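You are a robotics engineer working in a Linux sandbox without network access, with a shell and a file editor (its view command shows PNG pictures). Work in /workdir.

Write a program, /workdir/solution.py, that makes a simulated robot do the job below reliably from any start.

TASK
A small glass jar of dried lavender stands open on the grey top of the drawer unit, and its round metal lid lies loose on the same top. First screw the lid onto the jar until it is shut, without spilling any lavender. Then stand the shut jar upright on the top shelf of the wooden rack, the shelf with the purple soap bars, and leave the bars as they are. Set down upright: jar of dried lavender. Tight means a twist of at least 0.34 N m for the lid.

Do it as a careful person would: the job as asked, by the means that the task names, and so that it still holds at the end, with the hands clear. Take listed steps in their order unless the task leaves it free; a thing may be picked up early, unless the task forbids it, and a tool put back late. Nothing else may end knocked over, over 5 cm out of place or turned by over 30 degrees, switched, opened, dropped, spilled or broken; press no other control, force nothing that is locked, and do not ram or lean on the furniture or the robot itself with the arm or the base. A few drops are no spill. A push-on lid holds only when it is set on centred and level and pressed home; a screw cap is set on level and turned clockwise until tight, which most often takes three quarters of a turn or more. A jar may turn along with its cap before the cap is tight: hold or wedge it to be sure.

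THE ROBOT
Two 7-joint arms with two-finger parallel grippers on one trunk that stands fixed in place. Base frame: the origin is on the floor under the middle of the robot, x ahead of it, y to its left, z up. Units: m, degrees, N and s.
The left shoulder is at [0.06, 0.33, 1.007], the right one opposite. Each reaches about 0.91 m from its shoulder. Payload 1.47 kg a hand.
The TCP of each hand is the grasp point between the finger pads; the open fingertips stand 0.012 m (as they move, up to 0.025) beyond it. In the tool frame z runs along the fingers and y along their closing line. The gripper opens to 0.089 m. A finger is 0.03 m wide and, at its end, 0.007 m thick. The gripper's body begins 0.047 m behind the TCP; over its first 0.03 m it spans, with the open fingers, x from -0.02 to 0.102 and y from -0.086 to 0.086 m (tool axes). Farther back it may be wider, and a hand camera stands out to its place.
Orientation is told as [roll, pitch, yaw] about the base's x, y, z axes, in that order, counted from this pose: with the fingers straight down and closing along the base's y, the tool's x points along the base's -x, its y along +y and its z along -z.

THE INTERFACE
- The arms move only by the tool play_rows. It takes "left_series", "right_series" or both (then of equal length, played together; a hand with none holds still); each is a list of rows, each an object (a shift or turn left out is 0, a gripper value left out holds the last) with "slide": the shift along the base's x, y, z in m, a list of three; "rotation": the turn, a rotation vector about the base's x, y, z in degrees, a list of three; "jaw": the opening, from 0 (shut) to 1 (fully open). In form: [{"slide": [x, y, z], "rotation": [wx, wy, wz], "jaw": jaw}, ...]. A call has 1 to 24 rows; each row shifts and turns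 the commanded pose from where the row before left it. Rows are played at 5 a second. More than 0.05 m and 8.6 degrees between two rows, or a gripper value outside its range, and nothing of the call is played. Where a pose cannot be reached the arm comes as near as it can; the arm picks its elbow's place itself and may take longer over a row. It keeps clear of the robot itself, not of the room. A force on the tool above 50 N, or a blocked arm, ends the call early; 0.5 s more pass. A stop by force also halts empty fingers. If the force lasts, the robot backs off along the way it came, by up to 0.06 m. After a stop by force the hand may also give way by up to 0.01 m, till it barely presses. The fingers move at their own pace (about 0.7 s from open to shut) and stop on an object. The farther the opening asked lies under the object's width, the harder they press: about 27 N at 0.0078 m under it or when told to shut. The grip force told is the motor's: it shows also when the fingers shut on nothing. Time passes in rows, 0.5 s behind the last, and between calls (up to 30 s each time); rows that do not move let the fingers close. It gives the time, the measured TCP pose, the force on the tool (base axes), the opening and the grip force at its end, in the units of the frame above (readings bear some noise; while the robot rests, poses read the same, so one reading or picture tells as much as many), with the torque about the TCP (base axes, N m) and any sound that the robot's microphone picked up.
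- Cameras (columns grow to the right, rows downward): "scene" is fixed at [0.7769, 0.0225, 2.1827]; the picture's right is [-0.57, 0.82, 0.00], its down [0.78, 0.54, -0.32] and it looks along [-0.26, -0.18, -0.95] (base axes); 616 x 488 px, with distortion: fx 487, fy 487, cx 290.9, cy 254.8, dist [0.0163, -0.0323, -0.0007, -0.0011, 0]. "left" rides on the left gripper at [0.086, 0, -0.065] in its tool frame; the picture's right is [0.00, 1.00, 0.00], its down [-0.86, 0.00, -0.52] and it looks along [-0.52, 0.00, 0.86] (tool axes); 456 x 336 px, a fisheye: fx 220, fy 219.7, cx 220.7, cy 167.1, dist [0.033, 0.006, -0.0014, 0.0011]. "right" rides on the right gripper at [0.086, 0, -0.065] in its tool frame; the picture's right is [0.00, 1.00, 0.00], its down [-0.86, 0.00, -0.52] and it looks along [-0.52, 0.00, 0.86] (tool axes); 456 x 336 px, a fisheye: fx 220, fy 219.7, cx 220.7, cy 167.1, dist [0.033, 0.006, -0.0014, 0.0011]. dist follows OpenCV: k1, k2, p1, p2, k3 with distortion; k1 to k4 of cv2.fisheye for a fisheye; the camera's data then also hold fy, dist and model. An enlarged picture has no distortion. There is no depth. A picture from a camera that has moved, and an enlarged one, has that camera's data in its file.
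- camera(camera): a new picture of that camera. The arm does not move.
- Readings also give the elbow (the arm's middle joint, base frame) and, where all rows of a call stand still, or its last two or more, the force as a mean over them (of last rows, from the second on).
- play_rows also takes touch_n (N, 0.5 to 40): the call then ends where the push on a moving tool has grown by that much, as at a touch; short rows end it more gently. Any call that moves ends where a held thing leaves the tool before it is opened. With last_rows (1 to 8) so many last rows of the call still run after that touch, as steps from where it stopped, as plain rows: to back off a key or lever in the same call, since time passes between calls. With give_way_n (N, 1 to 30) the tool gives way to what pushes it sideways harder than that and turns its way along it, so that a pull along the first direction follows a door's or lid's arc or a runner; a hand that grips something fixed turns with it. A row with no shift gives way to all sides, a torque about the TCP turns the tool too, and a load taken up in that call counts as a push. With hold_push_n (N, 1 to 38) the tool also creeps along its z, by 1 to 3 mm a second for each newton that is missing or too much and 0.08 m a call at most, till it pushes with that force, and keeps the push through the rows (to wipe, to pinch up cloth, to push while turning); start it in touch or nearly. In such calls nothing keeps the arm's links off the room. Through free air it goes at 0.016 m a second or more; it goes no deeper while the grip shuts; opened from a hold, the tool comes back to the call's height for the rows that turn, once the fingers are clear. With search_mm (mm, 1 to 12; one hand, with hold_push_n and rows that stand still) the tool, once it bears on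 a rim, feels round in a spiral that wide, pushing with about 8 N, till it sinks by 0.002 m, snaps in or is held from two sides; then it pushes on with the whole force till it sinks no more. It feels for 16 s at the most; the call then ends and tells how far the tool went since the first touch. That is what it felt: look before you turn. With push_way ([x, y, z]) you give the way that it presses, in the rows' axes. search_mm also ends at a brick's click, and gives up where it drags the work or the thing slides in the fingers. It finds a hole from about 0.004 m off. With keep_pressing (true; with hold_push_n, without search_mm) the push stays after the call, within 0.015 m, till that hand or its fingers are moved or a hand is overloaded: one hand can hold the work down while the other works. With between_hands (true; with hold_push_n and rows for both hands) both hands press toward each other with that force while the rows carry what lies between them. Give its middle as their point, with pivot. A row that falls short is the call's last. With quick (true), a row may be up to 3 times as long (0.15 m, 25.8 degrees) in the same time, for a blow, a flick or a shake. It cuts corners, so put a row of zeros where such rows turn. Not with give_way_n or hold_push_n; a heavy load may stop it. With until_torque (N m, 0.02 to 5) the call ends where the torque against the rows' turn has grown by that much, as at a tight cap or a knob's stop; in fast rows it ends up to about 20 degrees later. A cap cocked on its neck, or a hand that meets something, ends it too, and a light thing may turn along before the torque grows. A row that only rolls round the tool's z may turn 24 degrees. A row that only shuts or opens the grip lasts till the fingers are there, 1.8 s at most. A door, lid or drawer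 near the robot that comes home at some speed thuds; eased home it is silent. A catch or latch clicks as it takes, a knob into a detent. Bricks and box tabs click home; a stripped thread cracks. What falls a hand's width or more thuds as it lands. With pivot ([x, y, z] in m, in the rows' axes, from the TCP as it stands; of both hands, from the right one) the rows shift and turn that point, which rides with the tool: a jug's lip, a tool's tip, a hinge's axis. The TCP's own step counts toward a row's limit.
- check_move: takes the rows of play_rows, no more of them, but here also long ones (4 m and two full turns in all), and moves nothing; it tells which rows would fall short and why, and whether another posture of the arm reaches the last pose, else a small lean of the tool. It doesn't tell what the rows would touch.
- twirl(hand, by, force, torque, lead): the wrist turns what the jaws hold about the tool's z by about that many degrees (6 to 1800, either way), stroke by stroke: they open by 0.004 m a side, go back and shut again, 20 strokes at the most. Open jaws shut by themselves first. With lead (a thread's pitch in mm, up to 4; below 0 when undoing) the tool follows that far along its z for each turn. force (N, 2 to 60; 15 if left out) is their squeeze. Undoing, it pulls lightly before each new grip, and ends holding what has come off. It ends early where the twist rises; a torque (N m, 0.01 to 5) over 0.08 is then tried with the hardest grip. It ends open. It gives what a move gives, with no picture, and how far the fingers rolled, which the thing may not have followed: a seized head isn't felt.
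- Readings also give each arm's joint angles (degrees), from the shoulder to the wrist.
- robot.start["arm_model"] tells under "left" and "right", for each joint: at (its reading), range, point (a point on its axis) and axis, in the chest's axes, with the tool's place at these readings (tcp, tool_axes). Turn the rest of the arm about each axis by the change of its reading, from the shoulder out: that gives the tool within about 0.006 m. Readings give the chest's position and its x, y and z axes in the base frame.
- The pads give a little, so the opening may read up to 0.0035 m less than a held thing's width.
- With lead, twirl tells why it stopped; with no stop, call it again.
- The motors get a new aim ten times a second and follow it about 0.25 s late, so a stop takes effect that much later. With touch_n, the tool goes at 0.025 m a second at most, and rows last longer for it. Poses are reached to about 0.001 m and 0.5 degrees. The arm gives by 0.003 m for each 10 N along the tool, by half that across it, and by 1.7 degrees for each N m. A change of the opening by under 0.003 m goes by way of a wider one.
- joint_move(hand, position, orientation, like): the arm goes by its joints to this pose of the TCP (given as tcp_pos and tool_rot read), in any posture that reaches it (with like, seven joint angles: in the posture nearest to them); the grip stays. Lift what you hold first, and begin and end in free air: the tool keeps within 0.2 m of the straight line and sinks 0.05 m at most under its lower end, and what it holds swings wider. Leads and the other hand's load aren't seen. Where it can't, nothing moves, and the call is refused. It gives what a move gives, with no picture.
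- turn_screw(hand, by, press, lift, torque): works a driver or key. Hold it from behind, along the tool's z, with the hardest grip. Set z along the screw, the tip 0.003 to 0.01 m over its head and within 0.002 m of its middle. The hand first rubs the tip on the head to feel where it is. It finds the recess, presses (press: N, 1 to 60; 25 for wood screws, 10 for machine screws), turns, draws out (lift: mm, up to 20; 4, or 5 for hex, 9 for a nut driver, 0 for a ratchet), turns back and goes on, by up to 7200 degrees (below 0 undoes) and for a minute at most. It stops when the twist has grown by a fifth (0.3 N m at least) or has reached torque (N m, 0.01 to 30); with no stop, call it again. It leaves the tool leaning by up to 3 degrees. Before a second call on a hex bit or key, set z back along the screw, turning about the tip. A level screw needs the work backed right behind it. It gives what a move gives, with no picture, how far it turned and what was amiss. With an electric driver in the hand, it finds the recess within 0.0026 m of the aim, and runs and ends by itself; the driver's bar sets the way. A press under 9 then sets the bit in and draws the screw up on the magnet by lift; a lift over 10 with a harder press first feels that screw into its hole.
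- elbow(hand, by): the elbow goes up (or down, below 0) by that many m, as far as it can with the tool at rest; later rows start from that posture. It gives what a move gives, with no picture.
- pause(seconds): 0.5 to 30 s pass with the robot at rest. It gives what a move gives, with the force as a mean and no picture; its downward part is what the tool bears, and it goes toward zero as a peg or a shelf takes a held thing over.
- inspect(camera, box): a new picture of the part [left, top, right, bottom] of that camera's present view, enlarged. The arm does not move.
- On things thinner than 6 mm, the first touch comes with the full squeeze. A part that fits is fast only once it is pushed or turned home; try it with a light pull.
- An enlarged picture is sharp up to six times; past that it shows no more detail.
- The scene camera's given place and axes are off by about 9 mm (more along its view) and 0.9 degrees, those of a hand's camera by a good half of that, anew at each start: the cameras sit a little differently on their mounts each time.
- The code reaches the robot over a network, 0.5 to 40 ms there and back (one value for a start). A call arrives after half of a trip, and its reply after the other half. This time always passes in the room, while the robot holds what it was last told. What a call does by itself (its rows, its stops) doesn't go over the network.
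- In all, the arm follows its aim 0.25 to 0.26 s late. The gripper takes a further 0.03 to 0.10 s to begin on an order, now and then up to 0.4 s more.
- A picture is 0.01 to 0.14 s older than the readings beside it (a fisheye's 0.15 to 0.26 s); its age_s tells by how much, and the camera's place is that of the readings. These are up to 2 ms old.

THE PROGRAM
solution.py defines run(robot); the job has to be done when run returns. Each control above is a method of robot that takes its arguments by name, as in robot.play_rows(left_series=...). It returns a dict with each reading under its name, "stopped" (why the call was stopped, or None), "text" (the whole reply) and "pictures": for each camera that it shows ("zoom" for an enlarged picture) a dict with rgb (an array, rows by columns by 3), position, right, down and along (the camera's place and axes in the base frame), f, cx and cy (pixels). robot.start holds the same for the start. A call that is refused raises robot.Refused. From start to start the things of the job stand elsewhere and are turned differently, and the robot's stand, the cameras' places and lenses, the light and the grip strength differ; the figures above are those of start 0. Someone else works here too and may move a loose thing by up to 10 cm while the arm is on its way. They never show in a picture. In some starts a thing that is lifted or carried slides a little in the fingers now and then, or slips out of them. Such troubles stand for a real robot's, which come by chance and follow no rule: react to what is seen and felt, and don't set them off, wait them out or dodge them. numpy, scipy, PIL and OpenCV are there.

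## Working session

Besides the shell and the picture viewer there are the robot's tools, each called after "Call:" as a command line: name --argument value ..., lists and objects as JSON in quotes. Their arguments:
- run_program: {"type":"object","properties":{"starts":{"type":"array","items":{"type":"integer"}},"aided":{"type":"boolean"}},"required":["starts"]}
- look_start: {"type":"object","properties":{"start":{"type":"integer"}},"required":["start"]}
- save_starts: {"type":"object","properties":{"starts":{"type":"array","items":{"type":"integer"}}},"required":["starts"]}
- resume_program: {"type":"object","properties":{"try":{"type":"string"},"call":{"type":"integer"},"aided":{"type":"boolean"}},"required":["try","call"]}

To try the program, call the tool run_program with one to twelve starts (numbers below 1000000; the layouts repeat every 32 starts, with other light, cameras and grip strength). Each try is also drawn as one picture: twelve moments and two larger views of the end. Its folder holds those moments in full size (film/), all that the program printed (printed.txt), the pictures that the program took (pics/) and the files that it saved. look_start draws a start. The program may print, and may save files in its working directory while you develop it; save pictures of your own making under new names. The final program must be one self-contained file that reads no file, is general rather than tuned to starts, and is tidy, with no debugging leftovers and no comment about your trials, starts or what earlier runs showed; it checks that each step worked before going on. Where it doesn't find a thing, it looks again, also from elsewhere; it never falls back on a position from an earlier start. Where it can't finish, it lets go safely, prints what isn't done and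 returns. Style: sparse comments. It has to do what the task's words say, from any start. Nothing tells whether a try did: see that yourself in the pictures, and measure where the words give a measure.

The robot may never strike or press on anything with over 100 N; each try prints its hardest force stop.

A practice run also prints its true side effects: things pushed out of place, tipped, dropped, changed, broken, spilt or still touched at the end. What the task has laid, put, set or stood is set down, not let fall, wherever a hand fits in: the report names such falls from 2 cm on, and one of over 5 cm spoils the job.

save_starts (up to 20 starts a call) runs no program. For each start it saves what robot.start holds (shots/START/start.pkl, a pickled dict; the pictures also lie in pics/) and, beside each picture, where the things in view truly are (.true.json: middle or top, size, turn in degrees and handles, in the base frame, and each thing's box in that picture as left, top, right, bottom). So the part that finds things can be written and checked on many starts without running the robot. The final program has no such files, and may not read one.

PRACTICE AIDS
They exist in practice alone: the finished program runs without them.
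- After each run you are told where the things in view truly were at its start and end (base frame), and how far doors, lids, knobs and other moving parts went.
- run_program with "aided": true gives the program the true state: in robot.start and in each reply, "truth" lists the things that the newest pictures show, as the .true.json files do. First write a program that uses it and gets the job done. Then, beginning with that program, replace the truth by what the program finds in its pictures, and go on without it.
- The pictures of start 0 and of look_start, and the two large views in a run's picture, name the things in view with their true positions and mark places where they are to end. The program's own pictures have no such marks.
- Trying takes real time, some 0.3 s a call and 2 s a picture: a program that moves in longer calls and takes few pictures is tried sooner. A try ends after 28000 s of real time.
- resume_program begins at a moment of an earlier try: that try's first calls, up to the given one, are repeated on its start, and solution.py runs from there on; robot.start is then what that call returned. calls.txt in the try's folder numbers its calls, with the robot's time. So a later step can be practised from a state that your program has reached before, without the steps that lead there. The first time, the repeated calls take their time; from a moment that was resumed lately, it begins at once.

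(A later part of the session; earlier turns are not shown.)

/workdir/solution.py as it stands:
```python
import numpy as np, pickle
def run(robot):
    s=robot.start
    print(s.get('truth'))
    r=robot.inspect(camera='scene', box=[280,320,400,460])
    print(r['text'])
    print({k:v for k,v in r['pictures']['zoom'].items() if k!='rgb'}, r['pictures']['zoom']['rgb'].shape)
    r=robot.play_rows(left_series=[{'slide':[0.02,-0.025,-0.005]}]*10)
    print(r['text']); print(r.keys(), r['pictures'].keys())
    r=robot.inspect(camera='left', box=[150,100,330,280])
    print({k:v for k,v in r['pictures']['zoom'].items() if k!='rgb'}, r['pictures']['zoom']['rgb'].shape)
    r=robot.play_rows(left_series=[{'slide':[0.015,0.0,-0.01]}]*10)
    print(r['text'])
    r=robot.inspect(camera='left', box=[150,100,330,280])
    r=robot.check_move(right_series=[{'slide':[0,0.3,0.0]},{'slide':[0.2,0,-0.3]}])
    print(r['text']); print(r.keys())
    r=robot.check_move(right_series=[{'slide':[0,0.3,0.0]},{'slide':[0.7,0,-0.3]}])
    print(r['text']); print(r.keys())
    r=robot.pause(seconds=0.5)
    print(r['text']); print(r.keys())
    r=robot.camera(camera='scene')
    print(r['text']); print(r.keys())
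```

Call:
run_program --starts '[0]' --aided true

```text
start 0: the program ran to its end; ended at 6 s after 9 calls; force stops 0; side effects: none; picture: runs/004_start0/film.png
truly, at the start (base frame, m): jar of lavender middle [0.732, 0.11, 0.946], turned -56.0 degrees; top shelf of the curing rack top [0.69, -0.325, 1.25], turned -90.0 degrees; lavender soap bar middle [0.502, -0.36, 1.281], turned -95.0 degrees; lavender soap bar middle [0.573, -0.361, 1.281], turned -90.0 degrees; charcoal swirl soap bar middle [0.506, -0.358, 1.031], turned -91.0 degrees; charcoal swirl soap bar middle [0.5, -0.247, 1.031], turned -92.0 degrees; charcoal swirl soap bar middle [0.58, -0.36, 1.031], turned -85.0 degrees; charcoal swirl soap bar middle [0.572, -0.247, 1.031], turned -84.0 degrees; lavender soap bar middle [0.647, -0.254, 1.281], turned -95.0 degrees; round charcoal soap middle [0.49, 0.35, 0.912], turned -90.0 degrees; round charcoal soap middle [0.49, 0.266, 0.912], turned -20.0 degrees; charcoal swirl soap bar middle [0.649, -0.254, 1.031], turned -87.0 degrees; round charcoal soap middle [0.57, 0.342, 0.912], turned 50.0 degrees; round charcoal soap middle [0.57, 0.258, 0.912], turned 120.0 degrees; lavender soap bar middle [0.73, -0.36, 1.281], turned -90.0 degrees; lavender soap bar middle [0.726, -0.253, 1.281], turned -93.0 degrees
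truly, at the end (base frame, m): jar of lavender middle [0.732, 0.11, 0.946], turned -56.0 degrees; top shelf of the curing rack top [0.69, -0.325, 1.25], turned -90.0 degrees; lavender soap bar middle [0.502, -0.36, 1.281], turned -95.0 degrees; lid middle [0.57, -0.01, 0.907], turned -90.0 degrees; lavender soap bar middle [0.573, -0.361, 1.281], turned -90.0 degrees; charcoal swirl soap bar middle [0.506, -0.358, 1.031], turned -91.0 degrees; charcoal swirl soap bar middle [0.5, -0.247, 1.031], turned -92.0 degrees; round charcoal soap middle [0.57, 0.258, 0.912], turned 120.0 degrees; rubber stamp middle [0.62, -0.11, 0.939], turned -90.0 degrees; round charcoal soap middle [0.49, 0.266, 0.912], turned -20.0 degrees; pad of batch records middle [0.71, 0.26, 0.904], turned -90.0 degrees; pen middle [0.47, -0.1, 0.905], turned -20.0 degrees; charcoal swirl soap bar middle [0.58, -0.36, 1.031], turned -85.0 degrees; charcoal swirl soap bar middle [0.572, -0.247, 1.031], turned -84.0 degrees; lavender soap bar middle [0.647, -0.254, 1.281], turned -95.0 degrees; round charcoal soap middle [0.57, 0.342, 0.912], turned 50.0 degrees
 456, 3)
t: 4.5
left_tcp_pos: [0.5992, 0.084, 1.1295]
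left_tool_rot: [0.0, 0.1, 0.0]
left_ft_force: [-0.2, 0.0, -0.8]
left_ft_torque: [0.0, 0.0, 0.02]
left_grip_width: 0.0889
left_grip_force: 0.0
left_joint angles: [176.0, -49.6, -95.8, 42.8, -56.7, 115.1, -135.8]
left_elbow: [0.2923, 0.2912, 1.1915]
left hand out of reach, approached as far as the arm can: row 5 (row 5: joint 1 at its end (1 is at the shoulder); short by 0.004 m and 0.0 degrees)
right_tcp_pos: [0.3272, -0.3301, 1.2294]
right_tool_rot: [0.0, 0.0, 0.0]
right_ft_force: [-0.4, -0.3, -0.3]
right_ft_torque: [0.02, 0.0, -0.01]
right_grip_width: 0.0887
right_grip_force: 0.2
right_joint angles: [60.4, -40.2, -28.5, 99.2, -20.0, 116.0, -151.2]
right_elbow: [0.0089, -0.476, 1.2629]
left joints allow a turn about the tool's z of: [40.0, -310.0]
chest position: [0.0001, 0.0002, 1.0069]
chest axes: [[1.0, 0.0, 0.0], [0.0, 1.0, 0.0], [0.0, 0.0, 1.0]]
every row is in reach
dict_keys(['stopped', 'text', 'every row is in reach', 'truth', 'pictures'])
right hand would fall short: row 2 (row 2: the arm is stretched; short by 0.457 m and 0.0 degrees; no clear posture reaches the last pose from here)
dict_keys(['stopped', 'text', 'right hand would fall short', 'truth', 'pictures'])
t: 5.5
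left_tcp_pos: [0.5988, 0.0837, 1.13]
left_tool_rot: [0.0, 0.0, 0.0]
left_ft_force: [0.1, 0.4, 0.3]
left_mean force: [0.0, -0.22, 0.09]
left_ft_torque: [0.03, 0.0, 0.04]
left_grip_width: 0.0889
left_grip_force: 0.0
left_joint angles: [175.9, -49.6, -95.8, 42.8, -56.7, 115.1, -135.8]
left_elbow: [0.2923, 0.2912, 1.1915]
right_tcp_pos: [0.3271, -0.3303, 1.2294]
right_tool_rot: [0.0, 0.0, 0.0]
right_ft_force: [0.8, 0.6, -0.4]
right_mean force: [-0.04, 0.19, -0.15]
right_ft_torque: [0.01, -0.02, -0.06]
right_grip_width: 0.0887
right_grip_force: 0.0
right_joint angles: [60.4, -40.2, -28.5, 99.1, -20.0, 116.0, -151.2]
right_elbow: [0.0089, -0.476, 1.2629]
chest position: [-0.0, 0.0002, 1.0069]
chest axes: [[1.0, 0.0, 0.0], [0.0, 1.0, 0.0], [0.0, 0.0, 1.0]]
dict_keys(['stopped', 'text', 't', 'left_tcp_pos', 'left_tool_rot', 'left_ft_force', 'left_mean force', 'left_ft_torque', 'left_grip_width', 'left_grip_force', 'left_joint angles', 'left_elbow', 'right_tcp_pos', 'right_tool_rot', 'right_ft_force', 'right_mean force', 'right_ft_torque', 'right_grip_width', 'right_grip_force', 'right_joint angles', 'right_elbow', 'chest position', 'chest axes', 'truth', 'pictures'])
taken
dict_keys(['stopped', 'text', 'taken', 'truth', 'pictures'])
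```

```bash
cd /workdir/runs/004_start0; ls -R . | head -60; cat calls.txt; cut -c1-600 printed.txt | head -70; cat pics/*left.true.json | tail -1 | python3 -c "
import sys,json,re
t=sys.stdin.read()
t=t[t.rfind('{\"time_s'):]
for x in json.loads(t)['things']: print(x)"
```

```text
.:
calls.txt
film
film.png
pics
printed.txt
solution.py

./film:
00_0s.png
01_0s.png
02_6s.png
03_6s.png
04_6s.png
05_6s.png
06_6s.png
07_6s.png
08_6s.png
09_6s.png
10_6s.png
11_6s.png

./pics:
000_left.json
000_left.png
000_right.json
000_right.png
000_scene.json
000_scene.png
001_zoom.json
001_zoom.png
003_zoom.json
003_zoom.png
005_zoom.json
005_zoom.png
010_scene.json
010_scene.png
1 0.0 s inspect
2 2.7 s play_rows
3 2.7 s inspect
4 4.5 s play_rows
5 4.5 s inspect
6 4.5 s check_move
7 4.5 s check_move
8 5.5 s pause
9 5.5 s camera
[{'name': 'jar of lavender', 'centre': [0.732, 0.11, 0.946], 'size': [0.068, 0.068, 0.093], 'yaw': -56.0, 'tilt': 0, 'foot_top_z': [0.9, 0.993]}, {'name': 'top shelf of the curing rack', 'top': [0.69, -0.325, 1.25], 'size': [0.28, 0.5], 'yaw': -90.0}, {'name': 'lavender soap bar', 'centre': [0.502, -0.36, 1.281], 'size': [0.085, 0.028, 0.061], 'yaw': -95.0, 'tilt': 0, 'foot_top_z': [1.25, 1.311]}, {'name': 'lavender soap bar', 'centre': [0.573, -0.361, 1.281], 'size': [0.085, 0.028, 0.061], 'yaw': -90.0, 'tilt': 0, 'foot_top_z': [1.25, 1.311]}, {'name': 'charcoal swirl soap bar', 'centre': [0.
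3.49 times; it has an f, cx and cy of its own
{'position': array([0.7769, 0.0225, 2.1827]), 'right': array([-0.5741,  0.8188,  0.    ]), 'down': array([ 0.7761,  0.5441, -0.3189]), 'along': array([-0.2611, -0.183 , -0.9478]), 'f': 1698.3, 'cx': 136.6, 'cy': -227.4, 'age_s': 0.113} (488, 616, 3)
t: 2.7
left_tcp_pos: [0.5259, 0.0835, 1.1788]
left_tool_rot: [0.0, 0.1, 0.0]
left_ft_force: [-0.1, 0.0, 0.4]
left_ft_torque: [0.01, 0.02, -0.03]
left_grip_width: 0.0889
left_grip_force: 0.0
left_joint angles: [166.1, -29.8, -109.0, 58.3, -29.6, 108.7, -135.8]
left_elbow: [0.2303, 0.3205, 1.2544]
right_tcp_pos: [0.3271, -0.3303, 1.2294]
right_tool_rot: [0.0, 0.0, 0.0]
right_ft_force: [-0.1, 0.1, -0.5]
right_ft_torque: [0.01, -0.01, -0.01]
right_grip_width: 0.0887
right_grip_force: 0.0
right_joint angles: [60.4, -40.2, -28.5, 99.2, -20.1, 116.0, -151.2]
right_elbow: [0.0089, -0.476, 1.2629]
left joints allow a turn about the tool's z of: [40.0, -310.0]
chest position: [-0.0, 0.0002, 1.0069]
chest axes: [[1.0, -0.0002, 0.0], [0.0002, 1.0, 0.0], [0.0, 0.0, 1.0]]
dict_keys(['stopped', 'text', 't', 'left_tcp_pos', 'left_tool_rot', 'left_ft_force', 'left_ft_torque', 'left_grip_width', 'left_grip_force', 'left_joint angles', 'left_elbow', 'right_tcp_pos', 'right_tool_rot', 'right_ft_force', 'right_ft_torque', 'right_grip_width', 'right_grip_force', 'right_joint angles', 'right_elbow', "left joints allow a turn about the tool's z of", 'chest position', 'chest axes', 'truth', 'pictures']) dict_keys([])
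{'position': array([0.4396, 0.0837, 1.2435]), 'right': array([-0.0016,  1.    ,  0.0011]), 'down': array([8.564e-01, 8.000e-04, 5.162e-01]), 'along': array([ 0.5162,  0.0018, -0.8564]), 'f': 480.2, 'cx': 173.4, 'cy': 163.5, 'age_s': 0.182} (456, 456, 3)
t: 4.5
left_tcp_pos: [0.5992, 0.084, 1.1295]
left_tool_rot: [0.0, 0.1, 0.0]
left_ft_force: [-0.2, 0.0, -0.8]
left_ft_torque: [0.0, 0.0, 0.02]
left_grip_width: 0.0889
left_grip_force: 0.0
left_joint angles: [176.0, -49.6, -95.8, 42.8, -56.7, 115.1, -135.8]
left_elbow: [0.2923, 0.2912, 1.1915]
left hand out of reach, approached as far as the arm can: row 5 (row 5: joint 1 at its end (1 is at the shoulder); short by 0.004 m and 0.0 degrees)
right_tcp_pos: [0.3272, -0.3301, 1.2294]
right_tool_rot: [0.0, 0.0, 0.0]
right_ft_force: [-0.4, -0.3, -0.3]
right_ft_torque: [0.02, 0.0, -0.01]
right_grip_width: 0.0887
right_grip_force: 0.2
right_joint angles: [60.4, -40.2, -28.5, 99.2, -20.0, 116.0, -151.2]
right_elbow: [0.0089, -0.476, 1.2629]
left joints allow a turn about the tool's z of: [40.0, -310.0]
chest position: [0.0001, 0.0002, 1.0069]
chest axes: [[1.0, 0.0, 0.0], [0.0, 1.0, 0.0], [0.0, 0.0, 1.0]]
every row is in reach
dict_keys(['stopped', 'text', 'every row is in reach', 'truth', 'pictures'])
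right hand would fall short: row 2 (row 2: the arm is stretched; short by 0.457 m and 0.0 degrees; no clear posture reaches the last pose from here)
dict_keys(['stopped', 'text', 'right hand would fall short', 'truth', 'pictures'])
t: 5.5
left_tcp_pos: [0.5988, 0.0837, 1.13]
left_tool_rot: [0.0, 0.0, 0.0]
left_ft_force: [0.1, 0.4, 0.3]
left_mean force: [0.0, -0.22, 0.09]
left_ft_torque: [0.03, 0.0, 0.04]
left_grip_width: 0.0889
left_grip_force: 0.0
left_joint angles: [175.9, -49.6, -95.8, 42.8, -56.7, 115.1, -135.8]
left_elbow: [0.2923, 0.2912, 1.1915]
right_tcp_pos: [0.3271, -0.3303, 1.2294]
right_tool_rot: [0.0, 0.0, 0.0]
right_ft_force: [0.8, 0.6, -0.4]
right_mean force: [-0.04, 0.19, -0.15]
right_ft_torque: [0.01, -0.02, -0.06]
right_grip_width: 0.0887
right_grip_force: 0.0
right_joint angles: [60.4, -40.2, -28.5, 99.1, -20.0, 116.0, -151.2]
right_elbow: [0.0089, -0.476, 1.2629]
chest position: [-0.0, 0.0002, 1.0069]cat: 'pics/*left.true.json': No such file or directory
Traceback (most recent call last):
  File "<string>", line 5, in <module>
    for x in json.loads(t)['things']: print(x)
             ~~~~~~~~~~^^^
json.decoder.JSONDecodeError: Expecting value: line 1 column 1 (char 0)
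```

```bash
cd /workdir/runs/004_start0/pics; python3 -c "
import cv2,numpy as np
a=[cv2.imread(f) for f in ['001_zoom.png','003_zoom.png','005_zoom.png']]
a=[cv2.copyMakeBorder(x,0,488-x.shape[0],0,0,0) for x in a]
cv2.imwrite('/workdir/dev/t.png',np.hstack(a))"
```

```text
(no output)
```

View /workdir/dev/t.png

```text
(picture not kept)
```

View /workdir/runs/004_start0/film.png

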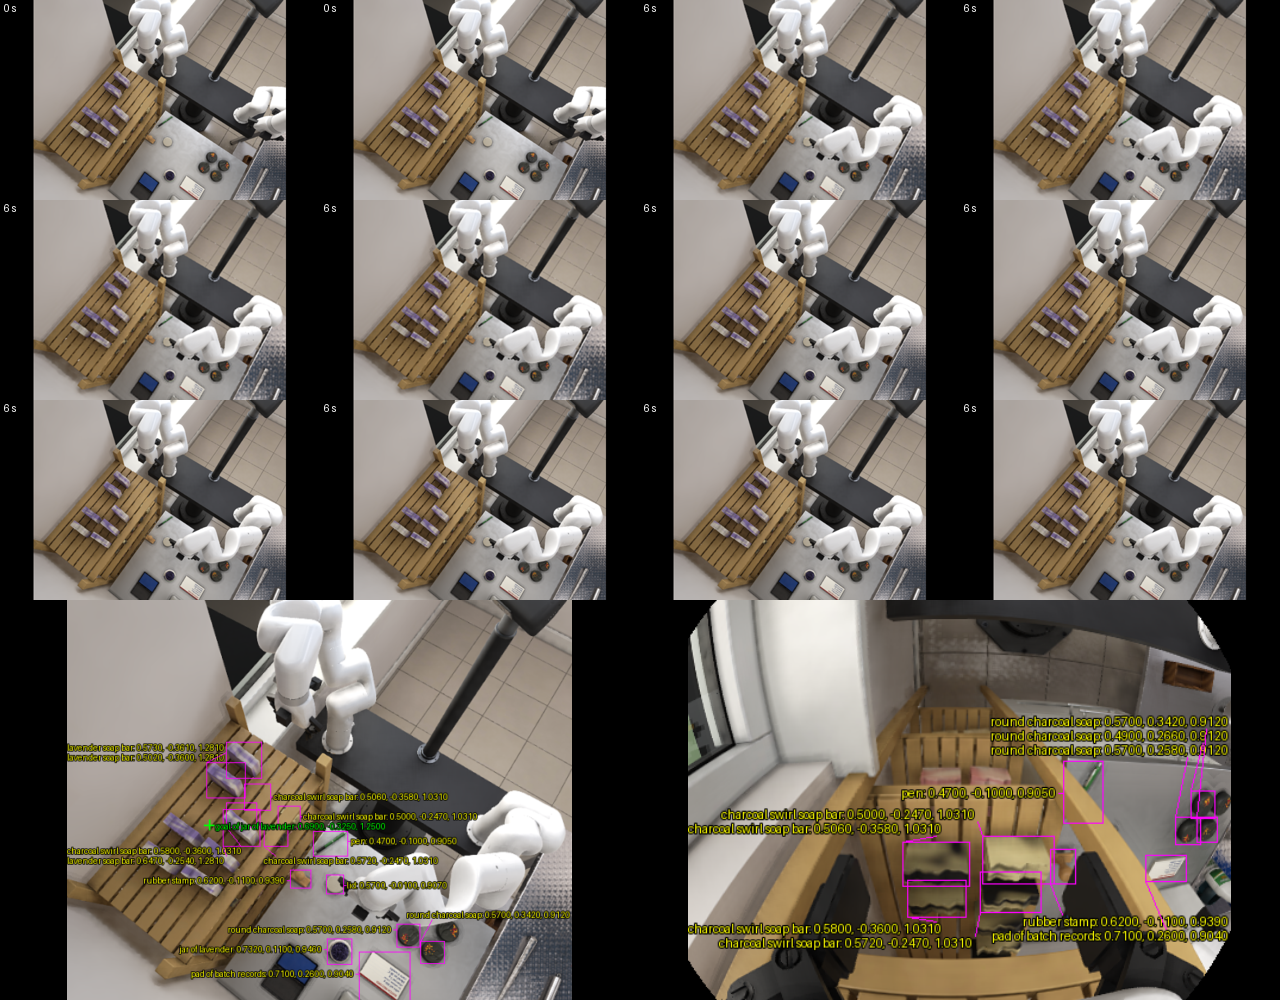

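```bash
cd /workdir/dev; cat > kin.py <<'E'
import numpy as np
from scipy.spatial.transform import Rotation as Rot
R0=np.diag([-1.,1.,-1.])
def unit(v):
    v=np.asarray(v,float); return v/np.linalg.norm(v)
def rot_of(rpy): return Rot.from_euler('xyz',rpy,degrees=True).as_matrix()@R0
def rpy_of(R): return Rot.from_matrix(R@R0.T).as_euler('xyz',degrees=True)
def axis_rot(a,ang):
    x,y,z=a; K=np.array([[0,-z,y],[z,0,-x],[-y,x,0]])
    return np.eye(3)+np.sin(ang)*K+(1-np.cos(ang))*K@K
def tool_frame(heading,dip,camera_up):
    h,d=np.radians([heading,dip])
    z=np.array([np.cos(h)*np.cos(d),np.sin(h)*np.cos(d),-np.sin(d)])
    y=np.array([-np.sin(h),np.cos(h),0.])*(-1 if camera_up else 1)
    return np.column_stack([np.cross(y,z),y,z])
class Arm:
    def __init__(s,start,hand):
        m=start['arm_model'][hand]
        c=np.array(start['chest position']); A=np.array(start['chest axes']).T
        s.q0=np.radians(m['at']); s.lim=np.radians(m['range'])
        s.pts=np.array(m['point'])@A.T+c
        s.axes=np.array([unit(a) for a in m['axis']])@A.T
        s.tcp=A@np.array(m['tcp'])+c
        s.R=A@Rot.from_matrix(np.array(m['tool_axes']).T).as_matrix()
    def fk(s,q):
        R=np.eye(3); t=np.zeros(3); P=[];A=[]
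        for i in range(7):
            p=R@s.pts[i]+t; a=R@s.axes[i]; P.append(p);A.append(a)
            Q=axis_rot(a,q[i]-s.q0[i]); R=Q@R; t=Q@(t-p)+p
        return R@s.tcp+t,R@s.R,np.array(P),np.array(A)
    def ik(s,p,R,q,iters=80):
        q=np.array(q,float)
        for _ in range(iters):
            t,Q,P,A=s.fk(q)
            e=np.r_[p-t,0.3*Rot.from_matrix(R@Q.T).as_rotvec()]
            if np.linalg.norm(e)<2e-4: return q
            J=np.vstack([np.cross(A,t-P).T,0.3*A.T])
            dq=J.T@np.linalg.solve(J@J.T+1e-4*np.eye(6),e)
            q=np.clip(q+dq*min(1,0.3/np.abs(dq).max()),s.lim[:,0]+0.05,s.lim[:,1]-0.05)
        return None
E
python3 - <<'E'
import pickle,numpy as np
from kin import *
np.set_printoptions(precision=3,suppress=True,linewidth=150)
s=pickle.load(open('../shots/0/start.pkl','rb'))
for h in ('left','right'):
    a=Arm(s,h)
    t,R,P,A=a.fk(np.zeros(7)); print(h,t,'\n',R,'\n',np.c_[P,A])
a=Arm(s,'right')
for seed in ([30,0,0,60,0,-30,180],[30,0,0,60,0,-30,-180],[30,0,0,60,170,30,0],[30,0,0,60,-170,30,0],[60,-40,-28,99,-20,116,-151]):
  for up in (1,0):
    q=a.ik(np.array([0.5,0.1,1.1]),tool_frame(45,5,up),np.radians(seed))
    print(seed,up,None if q is None else np.degrees(q))
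E
```

```text
left [-0.041  0.33   1.889] 
 [[-1.  0.  0.]
 [-0. -1. -0.]
 [ 0. -0.  1.]] 
 [[ 0.06   0.33   1.007  0.     0.    -1.   ]
 [ 0.06   0.33   1.007  0.     1.     0.   ]
 [ 0.06   0.33   1.3    0.    -0.    -1.   ]
 [ 0.113  0.33   1.3    0.     1.     0.   ]
 [ 0.035  0.33   1.642 -0.     0.    -1.   ]
 [ 0.035  0.33   1.642 -0.     1.    -0.   ]
 [-0.041  0.33   1.739 -0.     0.    -1.   ]]
right [-0.041 -0.33   1.889] 
 [[-1.  0.  0.]
 [-0. -1. -0.]
 [ 0. -0.  1.]] 
 [[ 0.06  -0.33   1.007  0.     0.     1.   ]
 [ 0.06  -0.33   1.007 -0.     1.     0.   ]
 [ 0.06  -0.33   1.3    0.    -0.     1.   ]
 [ 0.112 -0.33   1.3   -0.     1.     0.   ]
 [ 0.035 -0.33   1.642  0.    -0.     1.   ]
 [ 0.035 -0.33   1.642 -0.     1.     0.   ]
 [-0.041 -0.33   1.739  0.    -0.     1.   ]]
[30, 0, 0, 60, 0, -30, 180] 1 [ 33.701  10.816  10.931 135.086  -0.489 -50.697  -1.774]
[30, 0, 0, 60, 0, -30, 180] 0 None
[30, 0, 0, 60, 0, -30, -180] 1 None
[30, 0, 0, 60, 0, -30, -180] 0 None
[30, 0, 0, 60, 170, 30, 0] 1 None
[30, 0, 0, 60, 170, 30, 0] 0 None
[30, 0, 0, 60, -170, 30, 0] 1 None
[30, 0, 0, 60, -170, 30, 0] 0 None
[60, -40, -28, 99, -20, 116, -151] 1 None
[60, -40, -28, 99, -20, 116, -151] 0 None
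```

```bash
cd /workdir; cat dev/kin.py > dev/lib0.py; cat >> dev/lib0.py <<'E'
np.set_printoptions(precision=4,suppress=True,linewidth=170)
def line(p0,R0_,p1,R1,step=0.04,turn=8,jaw=None):
    w=Rot.from_matrix(R1@R0_.T).as_rotvec(degrees=True); d=np.array(p1)-p0
    n=max(1,int(np.ceil(max(np.linalg.norm(d)/step,np.linalg.norm(w)/turn))))
    row={'slide':(d/n).tolist(),'rotation':(w/n).tolist()}
    if jaw is not None: row['jaw']=jaw
    return [row]*n
class Bot:
    def __init__(s,robot):
        s.robot=robot; s.r=robot.start; s.arm={h:Arm(robot.start,h) for h in ('left','right')}
    def pose(s,h): return np.array(s.r[h+'_tcp_pos']),rot_of(s.r[h+'_tool_rot'])
    def show(s,h):
        r=s.r; print(h,r['t'],r[h+'_tcp_pos'],r[h+'_tool_rot'],'q',r[h+'_joint angles'],'el',r[h+'_elbow'],'w',r[h+'_grip_width'],r[h+'_grip_force'],'F',r[h+'_ft_force'],r[h+'_ft_torque'],r['stopped'])
        for l in r['text'].split('\n'):
            if not l.startswith(('t:','left_','right_','chest','left joints','right joints')): print('   >',l)
    def go(s,h,p,R=None,step=0.04,jaw=None,**k):
        p0,Q=s.pose(h); rows=line(p0,Q,p,Q if R is None else R,step,jaw=jaw)
        for i in range(0,len(rows),24):
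            s.r=s.robot.play_rows(**{h+'_series':rows[i:i+24]},**k); s.show(h)
            if s.r['stopped']: break
    def jm(s,h,p,R,like=None):
        k={} if like is None else {'like':list(map(float,like))}
        s.r=s.robot.joint_move(hand=h,position=list(map(float,p)),orientation=rpy_of(R).tolist(),**k); s.show(h)
    def jaw(s,h,v):
        s.r=s.robot.play_rows(**{h+'_series':[{'jaw':v}]}); s.show(h)
def project(cam,P):
    P=np.atleast_2d(P)-cam['position']
    x,y,z=P@cam['right'],P@cam['down'],P@cam['along']
    a,b=x/z,y/z
    m=cam.get('model')
    if m=='fisheye':
        r=np.hypot(x,y); th=np.arctan2(r,z); k=cam['dist']
        d=th*(1+k[0]*th**2+k[1]*th**4+k[2]*th**6+k[3]*th**8)/np.maximum(r,1e-9); a,b=x*d,y*d
    elif m:
        k1,k2,p1,p2,k3=cam['dist']; r2=a*a+b*b; g=1+k1*r2+k2*r2**2+k3*r2**3
        a,b=a*g+2*p1*a*b+p2*(r2+2*a*a),b*g+p1*(r2+2*b*b)+2*p2*a*b
    return np.c_[cam['cx']+cam['f']*a,cam['cy']+cam.get('fy',cam['f'])*b]
def zoom(robot,name,cam,P,half):
    u,v=project(cam,P)[0]
    H,W=cam['rgb'].shape[:2]
    return robot.inspect(camera=name,box=[int(max(0,u-half)),int(max(0,v-half)),int(min(W,u+half)),int(min(H,v+half))])
E
cat dev/lib0.py > solution.py; cat >> solution.py <<'E'
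def run(robot):
    b=Bot(robot); sc=robot.start['pictures']['scene']
    b.go('right',[0.35,-0.1,1.25])
    b.jm('right',[0.5,0.0,1.25],tool_frame(45,0,1),[30,0,0,130,0,-40,0])
    zoom(robot,'scene',sc,[0.46,-0.04,1.25],60)
    b.jaw('right',0.75)
    zoom(robot,'scene',sc,[0.46,-0.04,1.25],60)
    b.jaw('right',0.0)
    zoom(robot,'scene',sc,[0.46,-0.04,1.25],60)
    b.jaw('right',0.75)
    p,R=b.pose('right')
    b.go('right',p,axis_rot(R[:,2],np.radians(90))@R)
    zoom(robot,'scene',sc,[0.46,-0.04,1.25],60)
    zoom(robot,'scene',sc,[0.40,-0.1,1.25],110)
    b.go('right',p,R)
    b.jm('left',[0.45,0.33,1.2],R0,[0,0,0,90,0,90,0])
    b.go('left',[0.6,0.25,1.2])
    b.go('left',[0.6,0.25,1.05])
    b.go('left',[0.7,0.25,1.05])
    b.go('left',[0.45,0.33,1.2])
    for i in range(3):
        b.go('right',[0.6,0.1,1.05]); b.go('right',[0.5,-0.05,1.3])
    robot.camera(camera='right')
E
```

```text
(no output)
```

Call:
run_program --starts '[5]' --aided true

```text
start 5: the program ran to its end; ended at 38 s after 24 calls; force stops 0; side effects: none; picture: runs/005_start5/film.png
truly, at the start (base frame, m): jar of lavender middle [0.626, 0.233, 0.946], turned -91.0 degrees; top shelf of the curing rack top [0.89, -0.325, 1.25], turned -90.0 degrees; lavender soap bar middle [0.702, -0.36, 1.281], turned -95.0 degrees; charcoal swirl soap bar middle [0.706, -0.358, 1.031], turned -91.0 degrees; charcoal swirl soap bar middle [0.7, -0.247, 1.031], turned -92.0 degrees
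truly, at the end (base frame, m): jar of lavender middle [0.626, 0.233, 0.946], turned -91.0 degrees; top shelf of the curing rack top [0.89, -0.325, 1.25], turned -90.0 degrees; lavender soap bar middle [0.702, -0.36, 1.281], turned -95.0 degrees; round charcoal soap middle [0.69, 0.34, 0.912], turned -20.0 degrees; round charcoal soap middle [0.69, 0.424, 0.912], turned -90.0 degrees; charcoal swirl soap bar middle [0.7, -0.247, 1.031], turned -92.0 degrees; lavender soap bar middle [0.847, -0.254, 1.281], turned -95.0 degrees; lavender soap bar middle [0.773, -0.361, 1.281], turned -90.0 degrees; round charcoal soap middle [0.77, 0.332, 0.912], turned 120.0 degrees; pen middle [0.67, -0.026, 0.905], turned -20.0 degrees; charcoal swirl soap bar middle [0.772, -0.247, 1.031], turned -84.0 degrees; round charcoal soap middle [0.77, 0.416, 0.912], turned 50.0 degrees
truly, parts that move: top base unit drawer slides from 0 (shut) to 475 (open) mm: 0 at the start, 0 to 0 on the way, 0 at the end
] [0.0, 0.0, -0.02] None
right 13.3 [0.5, -0.0005, 1.2499] [-90.3, 0.1, 135.2] q [9.8, -23.0, 23.9, 123.6, 138.1, 19.6, -40.4] el [-0.0108, -0.321, 1.2983] w 0.0661 0.1 F [-0.5, 0.7, -0.1] [0.04, 0.0, 0.02] None
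right 16.3 [0.5003, 0.0007, 1.2511] [137.3, 89.7, 2.3] q [-15.0, -31.1, 42.6, 126.0, 133.1, 28.3, -115.0] el [-0.0468, -0.2671, 1.2759] w 0.0661 0.0 F [0.6, 0.6, 0.0] [-0.01, 0.01, -0.01] None
left 17.4 [0.4503, 0.3301, 1.2] [0.0, 0.5, 0.0] q [99.5, -42.4, -54.7, 86.6, -37.3, 116.0, -145.1] el [0.1322, 0.4945, 1.2433] w 0.0889 0.1 F [0.2, 0.4, 0.4] [0.07, 0.0, 0.03] None
left 19.0 [0.5983, 0.2526, 1.2033] [-0.1, -0.1, 0.0] q [164.7, -41.3, -102.8, 32.7, -50.4, 123.4, -156.0] el [0.267, 0.3333, 1.2202] w 0.0889 0.0 F [0.4, -0.2, 0.5] [-0.01, -0.01, 0.01] None
left 20.3 [0.6008, 0.2453, 1.0471] [0.2, 0.0, -0.1] q [131.9, -46.0, -89.3, 83.4, -46.4, 95.1, -142.6] el [0.2408, 0.4541, 1.2085] w 0.0889 0.0 F [0.3, 0.5, -0.9] [0.04, -0.02, 0.01] None
left 21.4 [0.7008, 0.2507, 1.0472] [-0.1, 0.1, 0.0] q [164.0, -56.1, -106.5, 39.9, -55.7, 106.1, -156.2] el [0.3157, 0.3507, 1.159] w 0.0889 0.1 F [0.1, 0.2, 1.0] [0.01, 0.02, 0.0] None
left 23.5 [0.4495, 0.3324, 1.1999] [0.1, -0.3, -0.1] q [94.3, -39.3, -54.6, 88.1, -34.4, 113.0, -148.3] el [0.1121, 0.4885, 1.2534] w 0.0889 0.1 F [-0.2, -0.2, 0.5] [-0.02, -0.02, 0.01] None
right 25.7 [0.598, 0.0997, 1.05] [174.5, 89.5, 39.3] q [-84.2, -30.3, 115.1, 115.5, 167.1, 45.5, -143.3] el [0.0925, -0.1573, 1.2486] w 0.0661 0.0 F [-0.2, 0.3, -0.3] [0.03, 0.02, -0.03] None
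right 28.7 [0.5048, -0.0488, 1.2966] [165.6, 89.6, 30.4] q [-17.3, -35.5, 35.5, 126.2, 118.9, 34.4, -100.8] el [-0.0631, -0.2621, 1.272] w 0.0661 0.0 F [0.4, -1.2, -0.1] [-0.04, 0.0, 0.01] None
right 31.0 [0.5995, 0.1016, 1.0501] [174.9, 89.5, 39.7] q [-82.5, -33.0, 112.7, 115.1, 167.3, 45.8, -140.5] el [0.0839, -0.1492, 1.2407] w 0.0661 0.1 F [-0.4, 0.4, 0.1] [-0.02, 0.01, 0.01] None
right 33.3 [0.4947, -0.0543, 1.3011] [169.5, 89.6, 34.2] q [-16.8, -38.0, 34.2, 127.6, 117.3, 35.3, -98.3] el [-0.0724, -0.2603, 1.263] w 0.0661 0.1 F [0.0, 0.0, -0.5] [0.0, 0.02, -0.03] None
right 36.1 [0.6053, 0.1025, 1.0494] [167.5, 89.6, 32.2] q [-83.7, -34.2, 113.2, 114.0, 167.0, 45.8, -139.3] el [0.0887, -0.1462, 1.2346] w 0.0661 0.0 F [0.8, -0.3, 1.0] [-0.02, -0.03, 0.02] None
right 38.3 [0.4976, -0.0503, 1.302] [171.4, 89.7, 36.1] q [-17.4, -37.3, 35.1, 126.7, 117.4, 34.9, -98.3] el [-0.0676, -0.2576, 1.267] w 0.0661 0.0 F [0.0, 0.5, -1.2] [0.02, 0.0, -0.01] None
```

```bash
cd /workdir; head -8 runs/005_start5/printed.txt; cat > dev/mont.py <<'E'
import sys,cv2,numpy as np
def mont(files,cols,out='/workdir/dev/t.png',size=None):
    a=[cv2.imread(f) if isinstance(f,str) else f for f in files]
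    if size: a=[cv2.resize(x,None,fx=size/max(x.shape[:2]),fy=size/max(x.shape[:2]),interpolation=cv2.INTER_AREA) for x in a]
    H=max(x.shape[0] for x in a); W=max(x.shape[1] for x in a)
    a=[cv2.copyMakeBorder(x,0,H-x.shape[0],0,W-x.shape[1],0) for x in a]
    while len(a)%cols: a.append(np.zeros_like(a[0]))
    cv2.imwrite(out,np.vstack([np.hstack(a[i:i+cols]) for i in range(0,len(a),cols)]))
if __name__=='__main__':
    c=sys.argv[1].split(':'); mont(sys.argv[2:],int(c[0]),size=int(c[1]) if len(c)>1 else None)
E
ls runs/005_start5/pics/*png; python3 dev/mont.py 3:500 runs/005_start5/pics/*zoom.png $(ls runs/005_start5/pics/*right.png | tail -1)
```

```text
right 2.5 [0.3495, -0.103, 1.2514] [0.0, 0.0, 0.0] q [65.7, -11.5, -21.9, 79.7, -4.6, 110.9, -137.5] el [0.0751, -0.3468, 1.3031] w 0.0885 0.1 F [0.1, 0.7, 0.6] [0.01, -0.01, 0.01] None
solution.py:85: UserWarning: Gimbal lock detected. Setting third angle to zero since it is not possible to uniquely determine all angles.
  b.jm('right',[0.5,0.0,1.25],tool_frame(45,0,1),[30,0,0,130,0,-40,0])
right 6.7 [0.4997, 0.0001, 1.2506] [145.8, 89.8, 10.7] q [-14.2, -31.0, 42.1, 126.1, 133.3, 27.9, -115.4] el [-0.0432, -0.2686, 1.277] w 0.0885 0.1 F [-0.3, -0.3, 0.7] [0.01, 0.01, 0.0] None
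right 7.6 [0.4997, 0.0001, 1.2507] [145.1, 89.7, 10.0] q [-14.2, -31.0, 42.1, 126.1, 133.3, 27.9, -115.4] el [-0.0432, -0.2686, 1.277] w 0.0667 0.0 F [-0.8, 0.9, 0.4] [0.02, -0.01, 0.05] None
right 8.9 [0.4997, 0.0001, 1.2506] [145.2, 89.8, 10.1] q [-14.2, -31.0, 42.1, 126.1, 133.3, 27.9, -115.4] el [-0.0432, -0.2686, 1.277] w 0.0002 22.7 F [-0.3, 0.5, -0.5] [-0.04, -0.01, -0.01] None
right 10.3 [0.4997, 0.0001, 1.2507] [145.5, 89.8, 10.4] q [-14.2, -31.0, 42.1, 126.1, 133.3, 27.9, -115.4] el [-0.0432, -0.2686, 1.277] w 0.0661 0.0 F [0.2, 0.1, -0.8] [0.0, 0.0, -0.02] None
right 13.3 [0.5, -0.0005, 1.2499] [-90.3, 0.1, 135.2] q [9.8, -23.0, 23.9, 123.6, 138.1, 19.6, -40.4] el [-0.0108, -0.321, 1.2983] w 0.0661 0.1 F [-0.5, 0.7, -0.1] [0.04, 0.0, 0.02] None
runs/005_start5/pics/000_left.png
runs/005_start5/pics/000_right.png
runs/005_start5/pics/000_scene.png
runs/005_start5/pics/004_zoom.png
runs/005_start5/pics/006_zoom.png
runs/005_start5/pics/008_zoom.png
runs/005_start5/pics/012_zoom.png
runs/005_start5/pics/013_zoom.png
runs/005_start5/pics/030_right.png
```

View /workdir/dev/t.png

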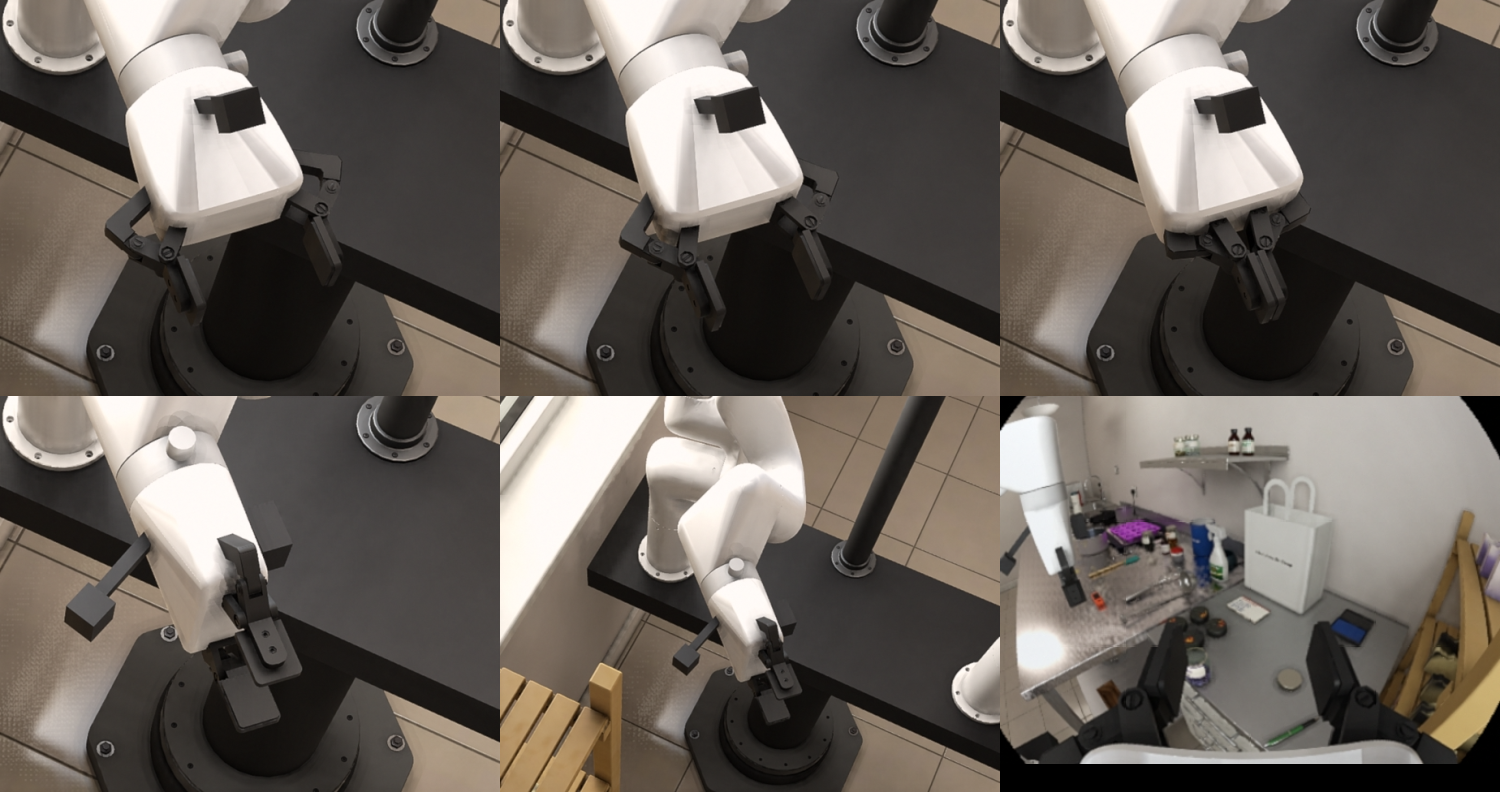

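```bash
cd /workdir/dev; cat > rect.py <<'E'
from lib0 import *
import cv2,pickle,json
def rectify(cam,z,x0,x1,y0,y1,res):
    xs=np.arange(x1,x0,-res); ys=np.arange(y1,y0,-res)
    X,Y=np.meshgrid(xs,ys,indexing='ij')
    uv=project(cam,np.c_[X.ravel(),Y.ravel(),np.full(X.size,z)]).astype(np.float32).reshape(*X.shape,2)
    return cv2.remap(cam['rgb'],uv[...,0],uv[...,1],cv2.INTER_LINEAR)
def load(i):
    s=pickle.load(open(f'/workdir/shots/{i}/start.pkl','rb'))
    t=json.load(open(f'/workdir/shots/{i}/pics/000_scene.true.json'))['things']
    return s,t
if __name__=='__main__':
    ims=[]
    for i in range(32):
        s,t=load(i)
        im=rectify(s['pictures']['scene'],0.9,0.35,1.15,-0.25,0.55,0.0035)[:,:,::-1].copy()
        for x in np.arange(0.4,1.15,0.1): cv2.line(im,(0,int((1.15-x)/0.0035)),(6,int((1.15-x)/0.0035)),(0,255,0))
        for y in np.arange(-0.2,0.55,0.1): cv2.line(im,(int((0.55-y)/0.0035),222),(int((0.55-y)/0.0035),229),(0,255,0))
        cv2.putText(im,str(i),(8,15),0,0.5,(0,0,255),2)
        ims.append(im)
    from mont import mont
    mont(ims,8)
E
python3 rect.py
cd /workdir; cat dev/lib0.py > solution.py; cat >> solution.py <<'E'
def run(robot):
    b=Bot(robot)
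    def tryjm(h,p,R,seed):
        q=b.arm[h].ik(np.array(p),R,np.radians(seed))
        print('want',None if q is None else np.degrees(q).round(0))
        try: b.jm(h,p,R,np.degrees(q))
        except robot.Refused as e: print('refused',e)
    tryjm('left',[0.33,0.33,1.23],R0,[0,-20,0,100,0,100,0])
    tryjm('left',[0.33,0.33,1.23],R0,[0,-20,0,100,0,100,-170])
    tryjm('left',[0.5,0.25,1.15],R0,[10,20,0,80,0,80,-170])
    b.go('left',[0.62,0.1,1.1])
    for t in robot.camera(camera='left')['truth']: print(t)
    b.go('left',[0.5,0.3,1.15]);b.go('left',[0.62,0.1,1.1]);b.go('left',[0.4,0.35,1.2]);b.go('left',[0.62,0.1,1.1])
    p,R=b.pose('left')
    b.go('left',p,axis_rot([0,0,1],-1.5)@R)
    b.go('left',[0.4,0.35,1.2])
    b.go('right',[0.35,-0.1,1.2])
    tryjm('right',[0.5,0.0,1.15],tool_frame(35,5,1),[35,10,0,130,0,-50,0])
    b.go('right',[0.55,0.1,1.0])
    b.go('right',[0.5,0.0,1.15])
    tryjm('right',[0.5,0.0,1.15],tool_frame(35,5,1),[35,0,0,110,170,50,-170])
    b.go('right',[0.55,0.1,1.0])
    b.go('right',[0.5,0.0,1.15],tool_frame(35,40,1))
    b.go('right',[0.5,0.0,1.4],tool_frame(35,40,1))
    b.go('right',[0.5,-0.25,1.4],tool_frame(10,40,1))
    b.go('right',[0.72,-0.25,1.42],tool_frame(10,40,1))
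    for t in robot.camera(camera='right')['truth']: print(t)
E
```

```text
(no output)
```

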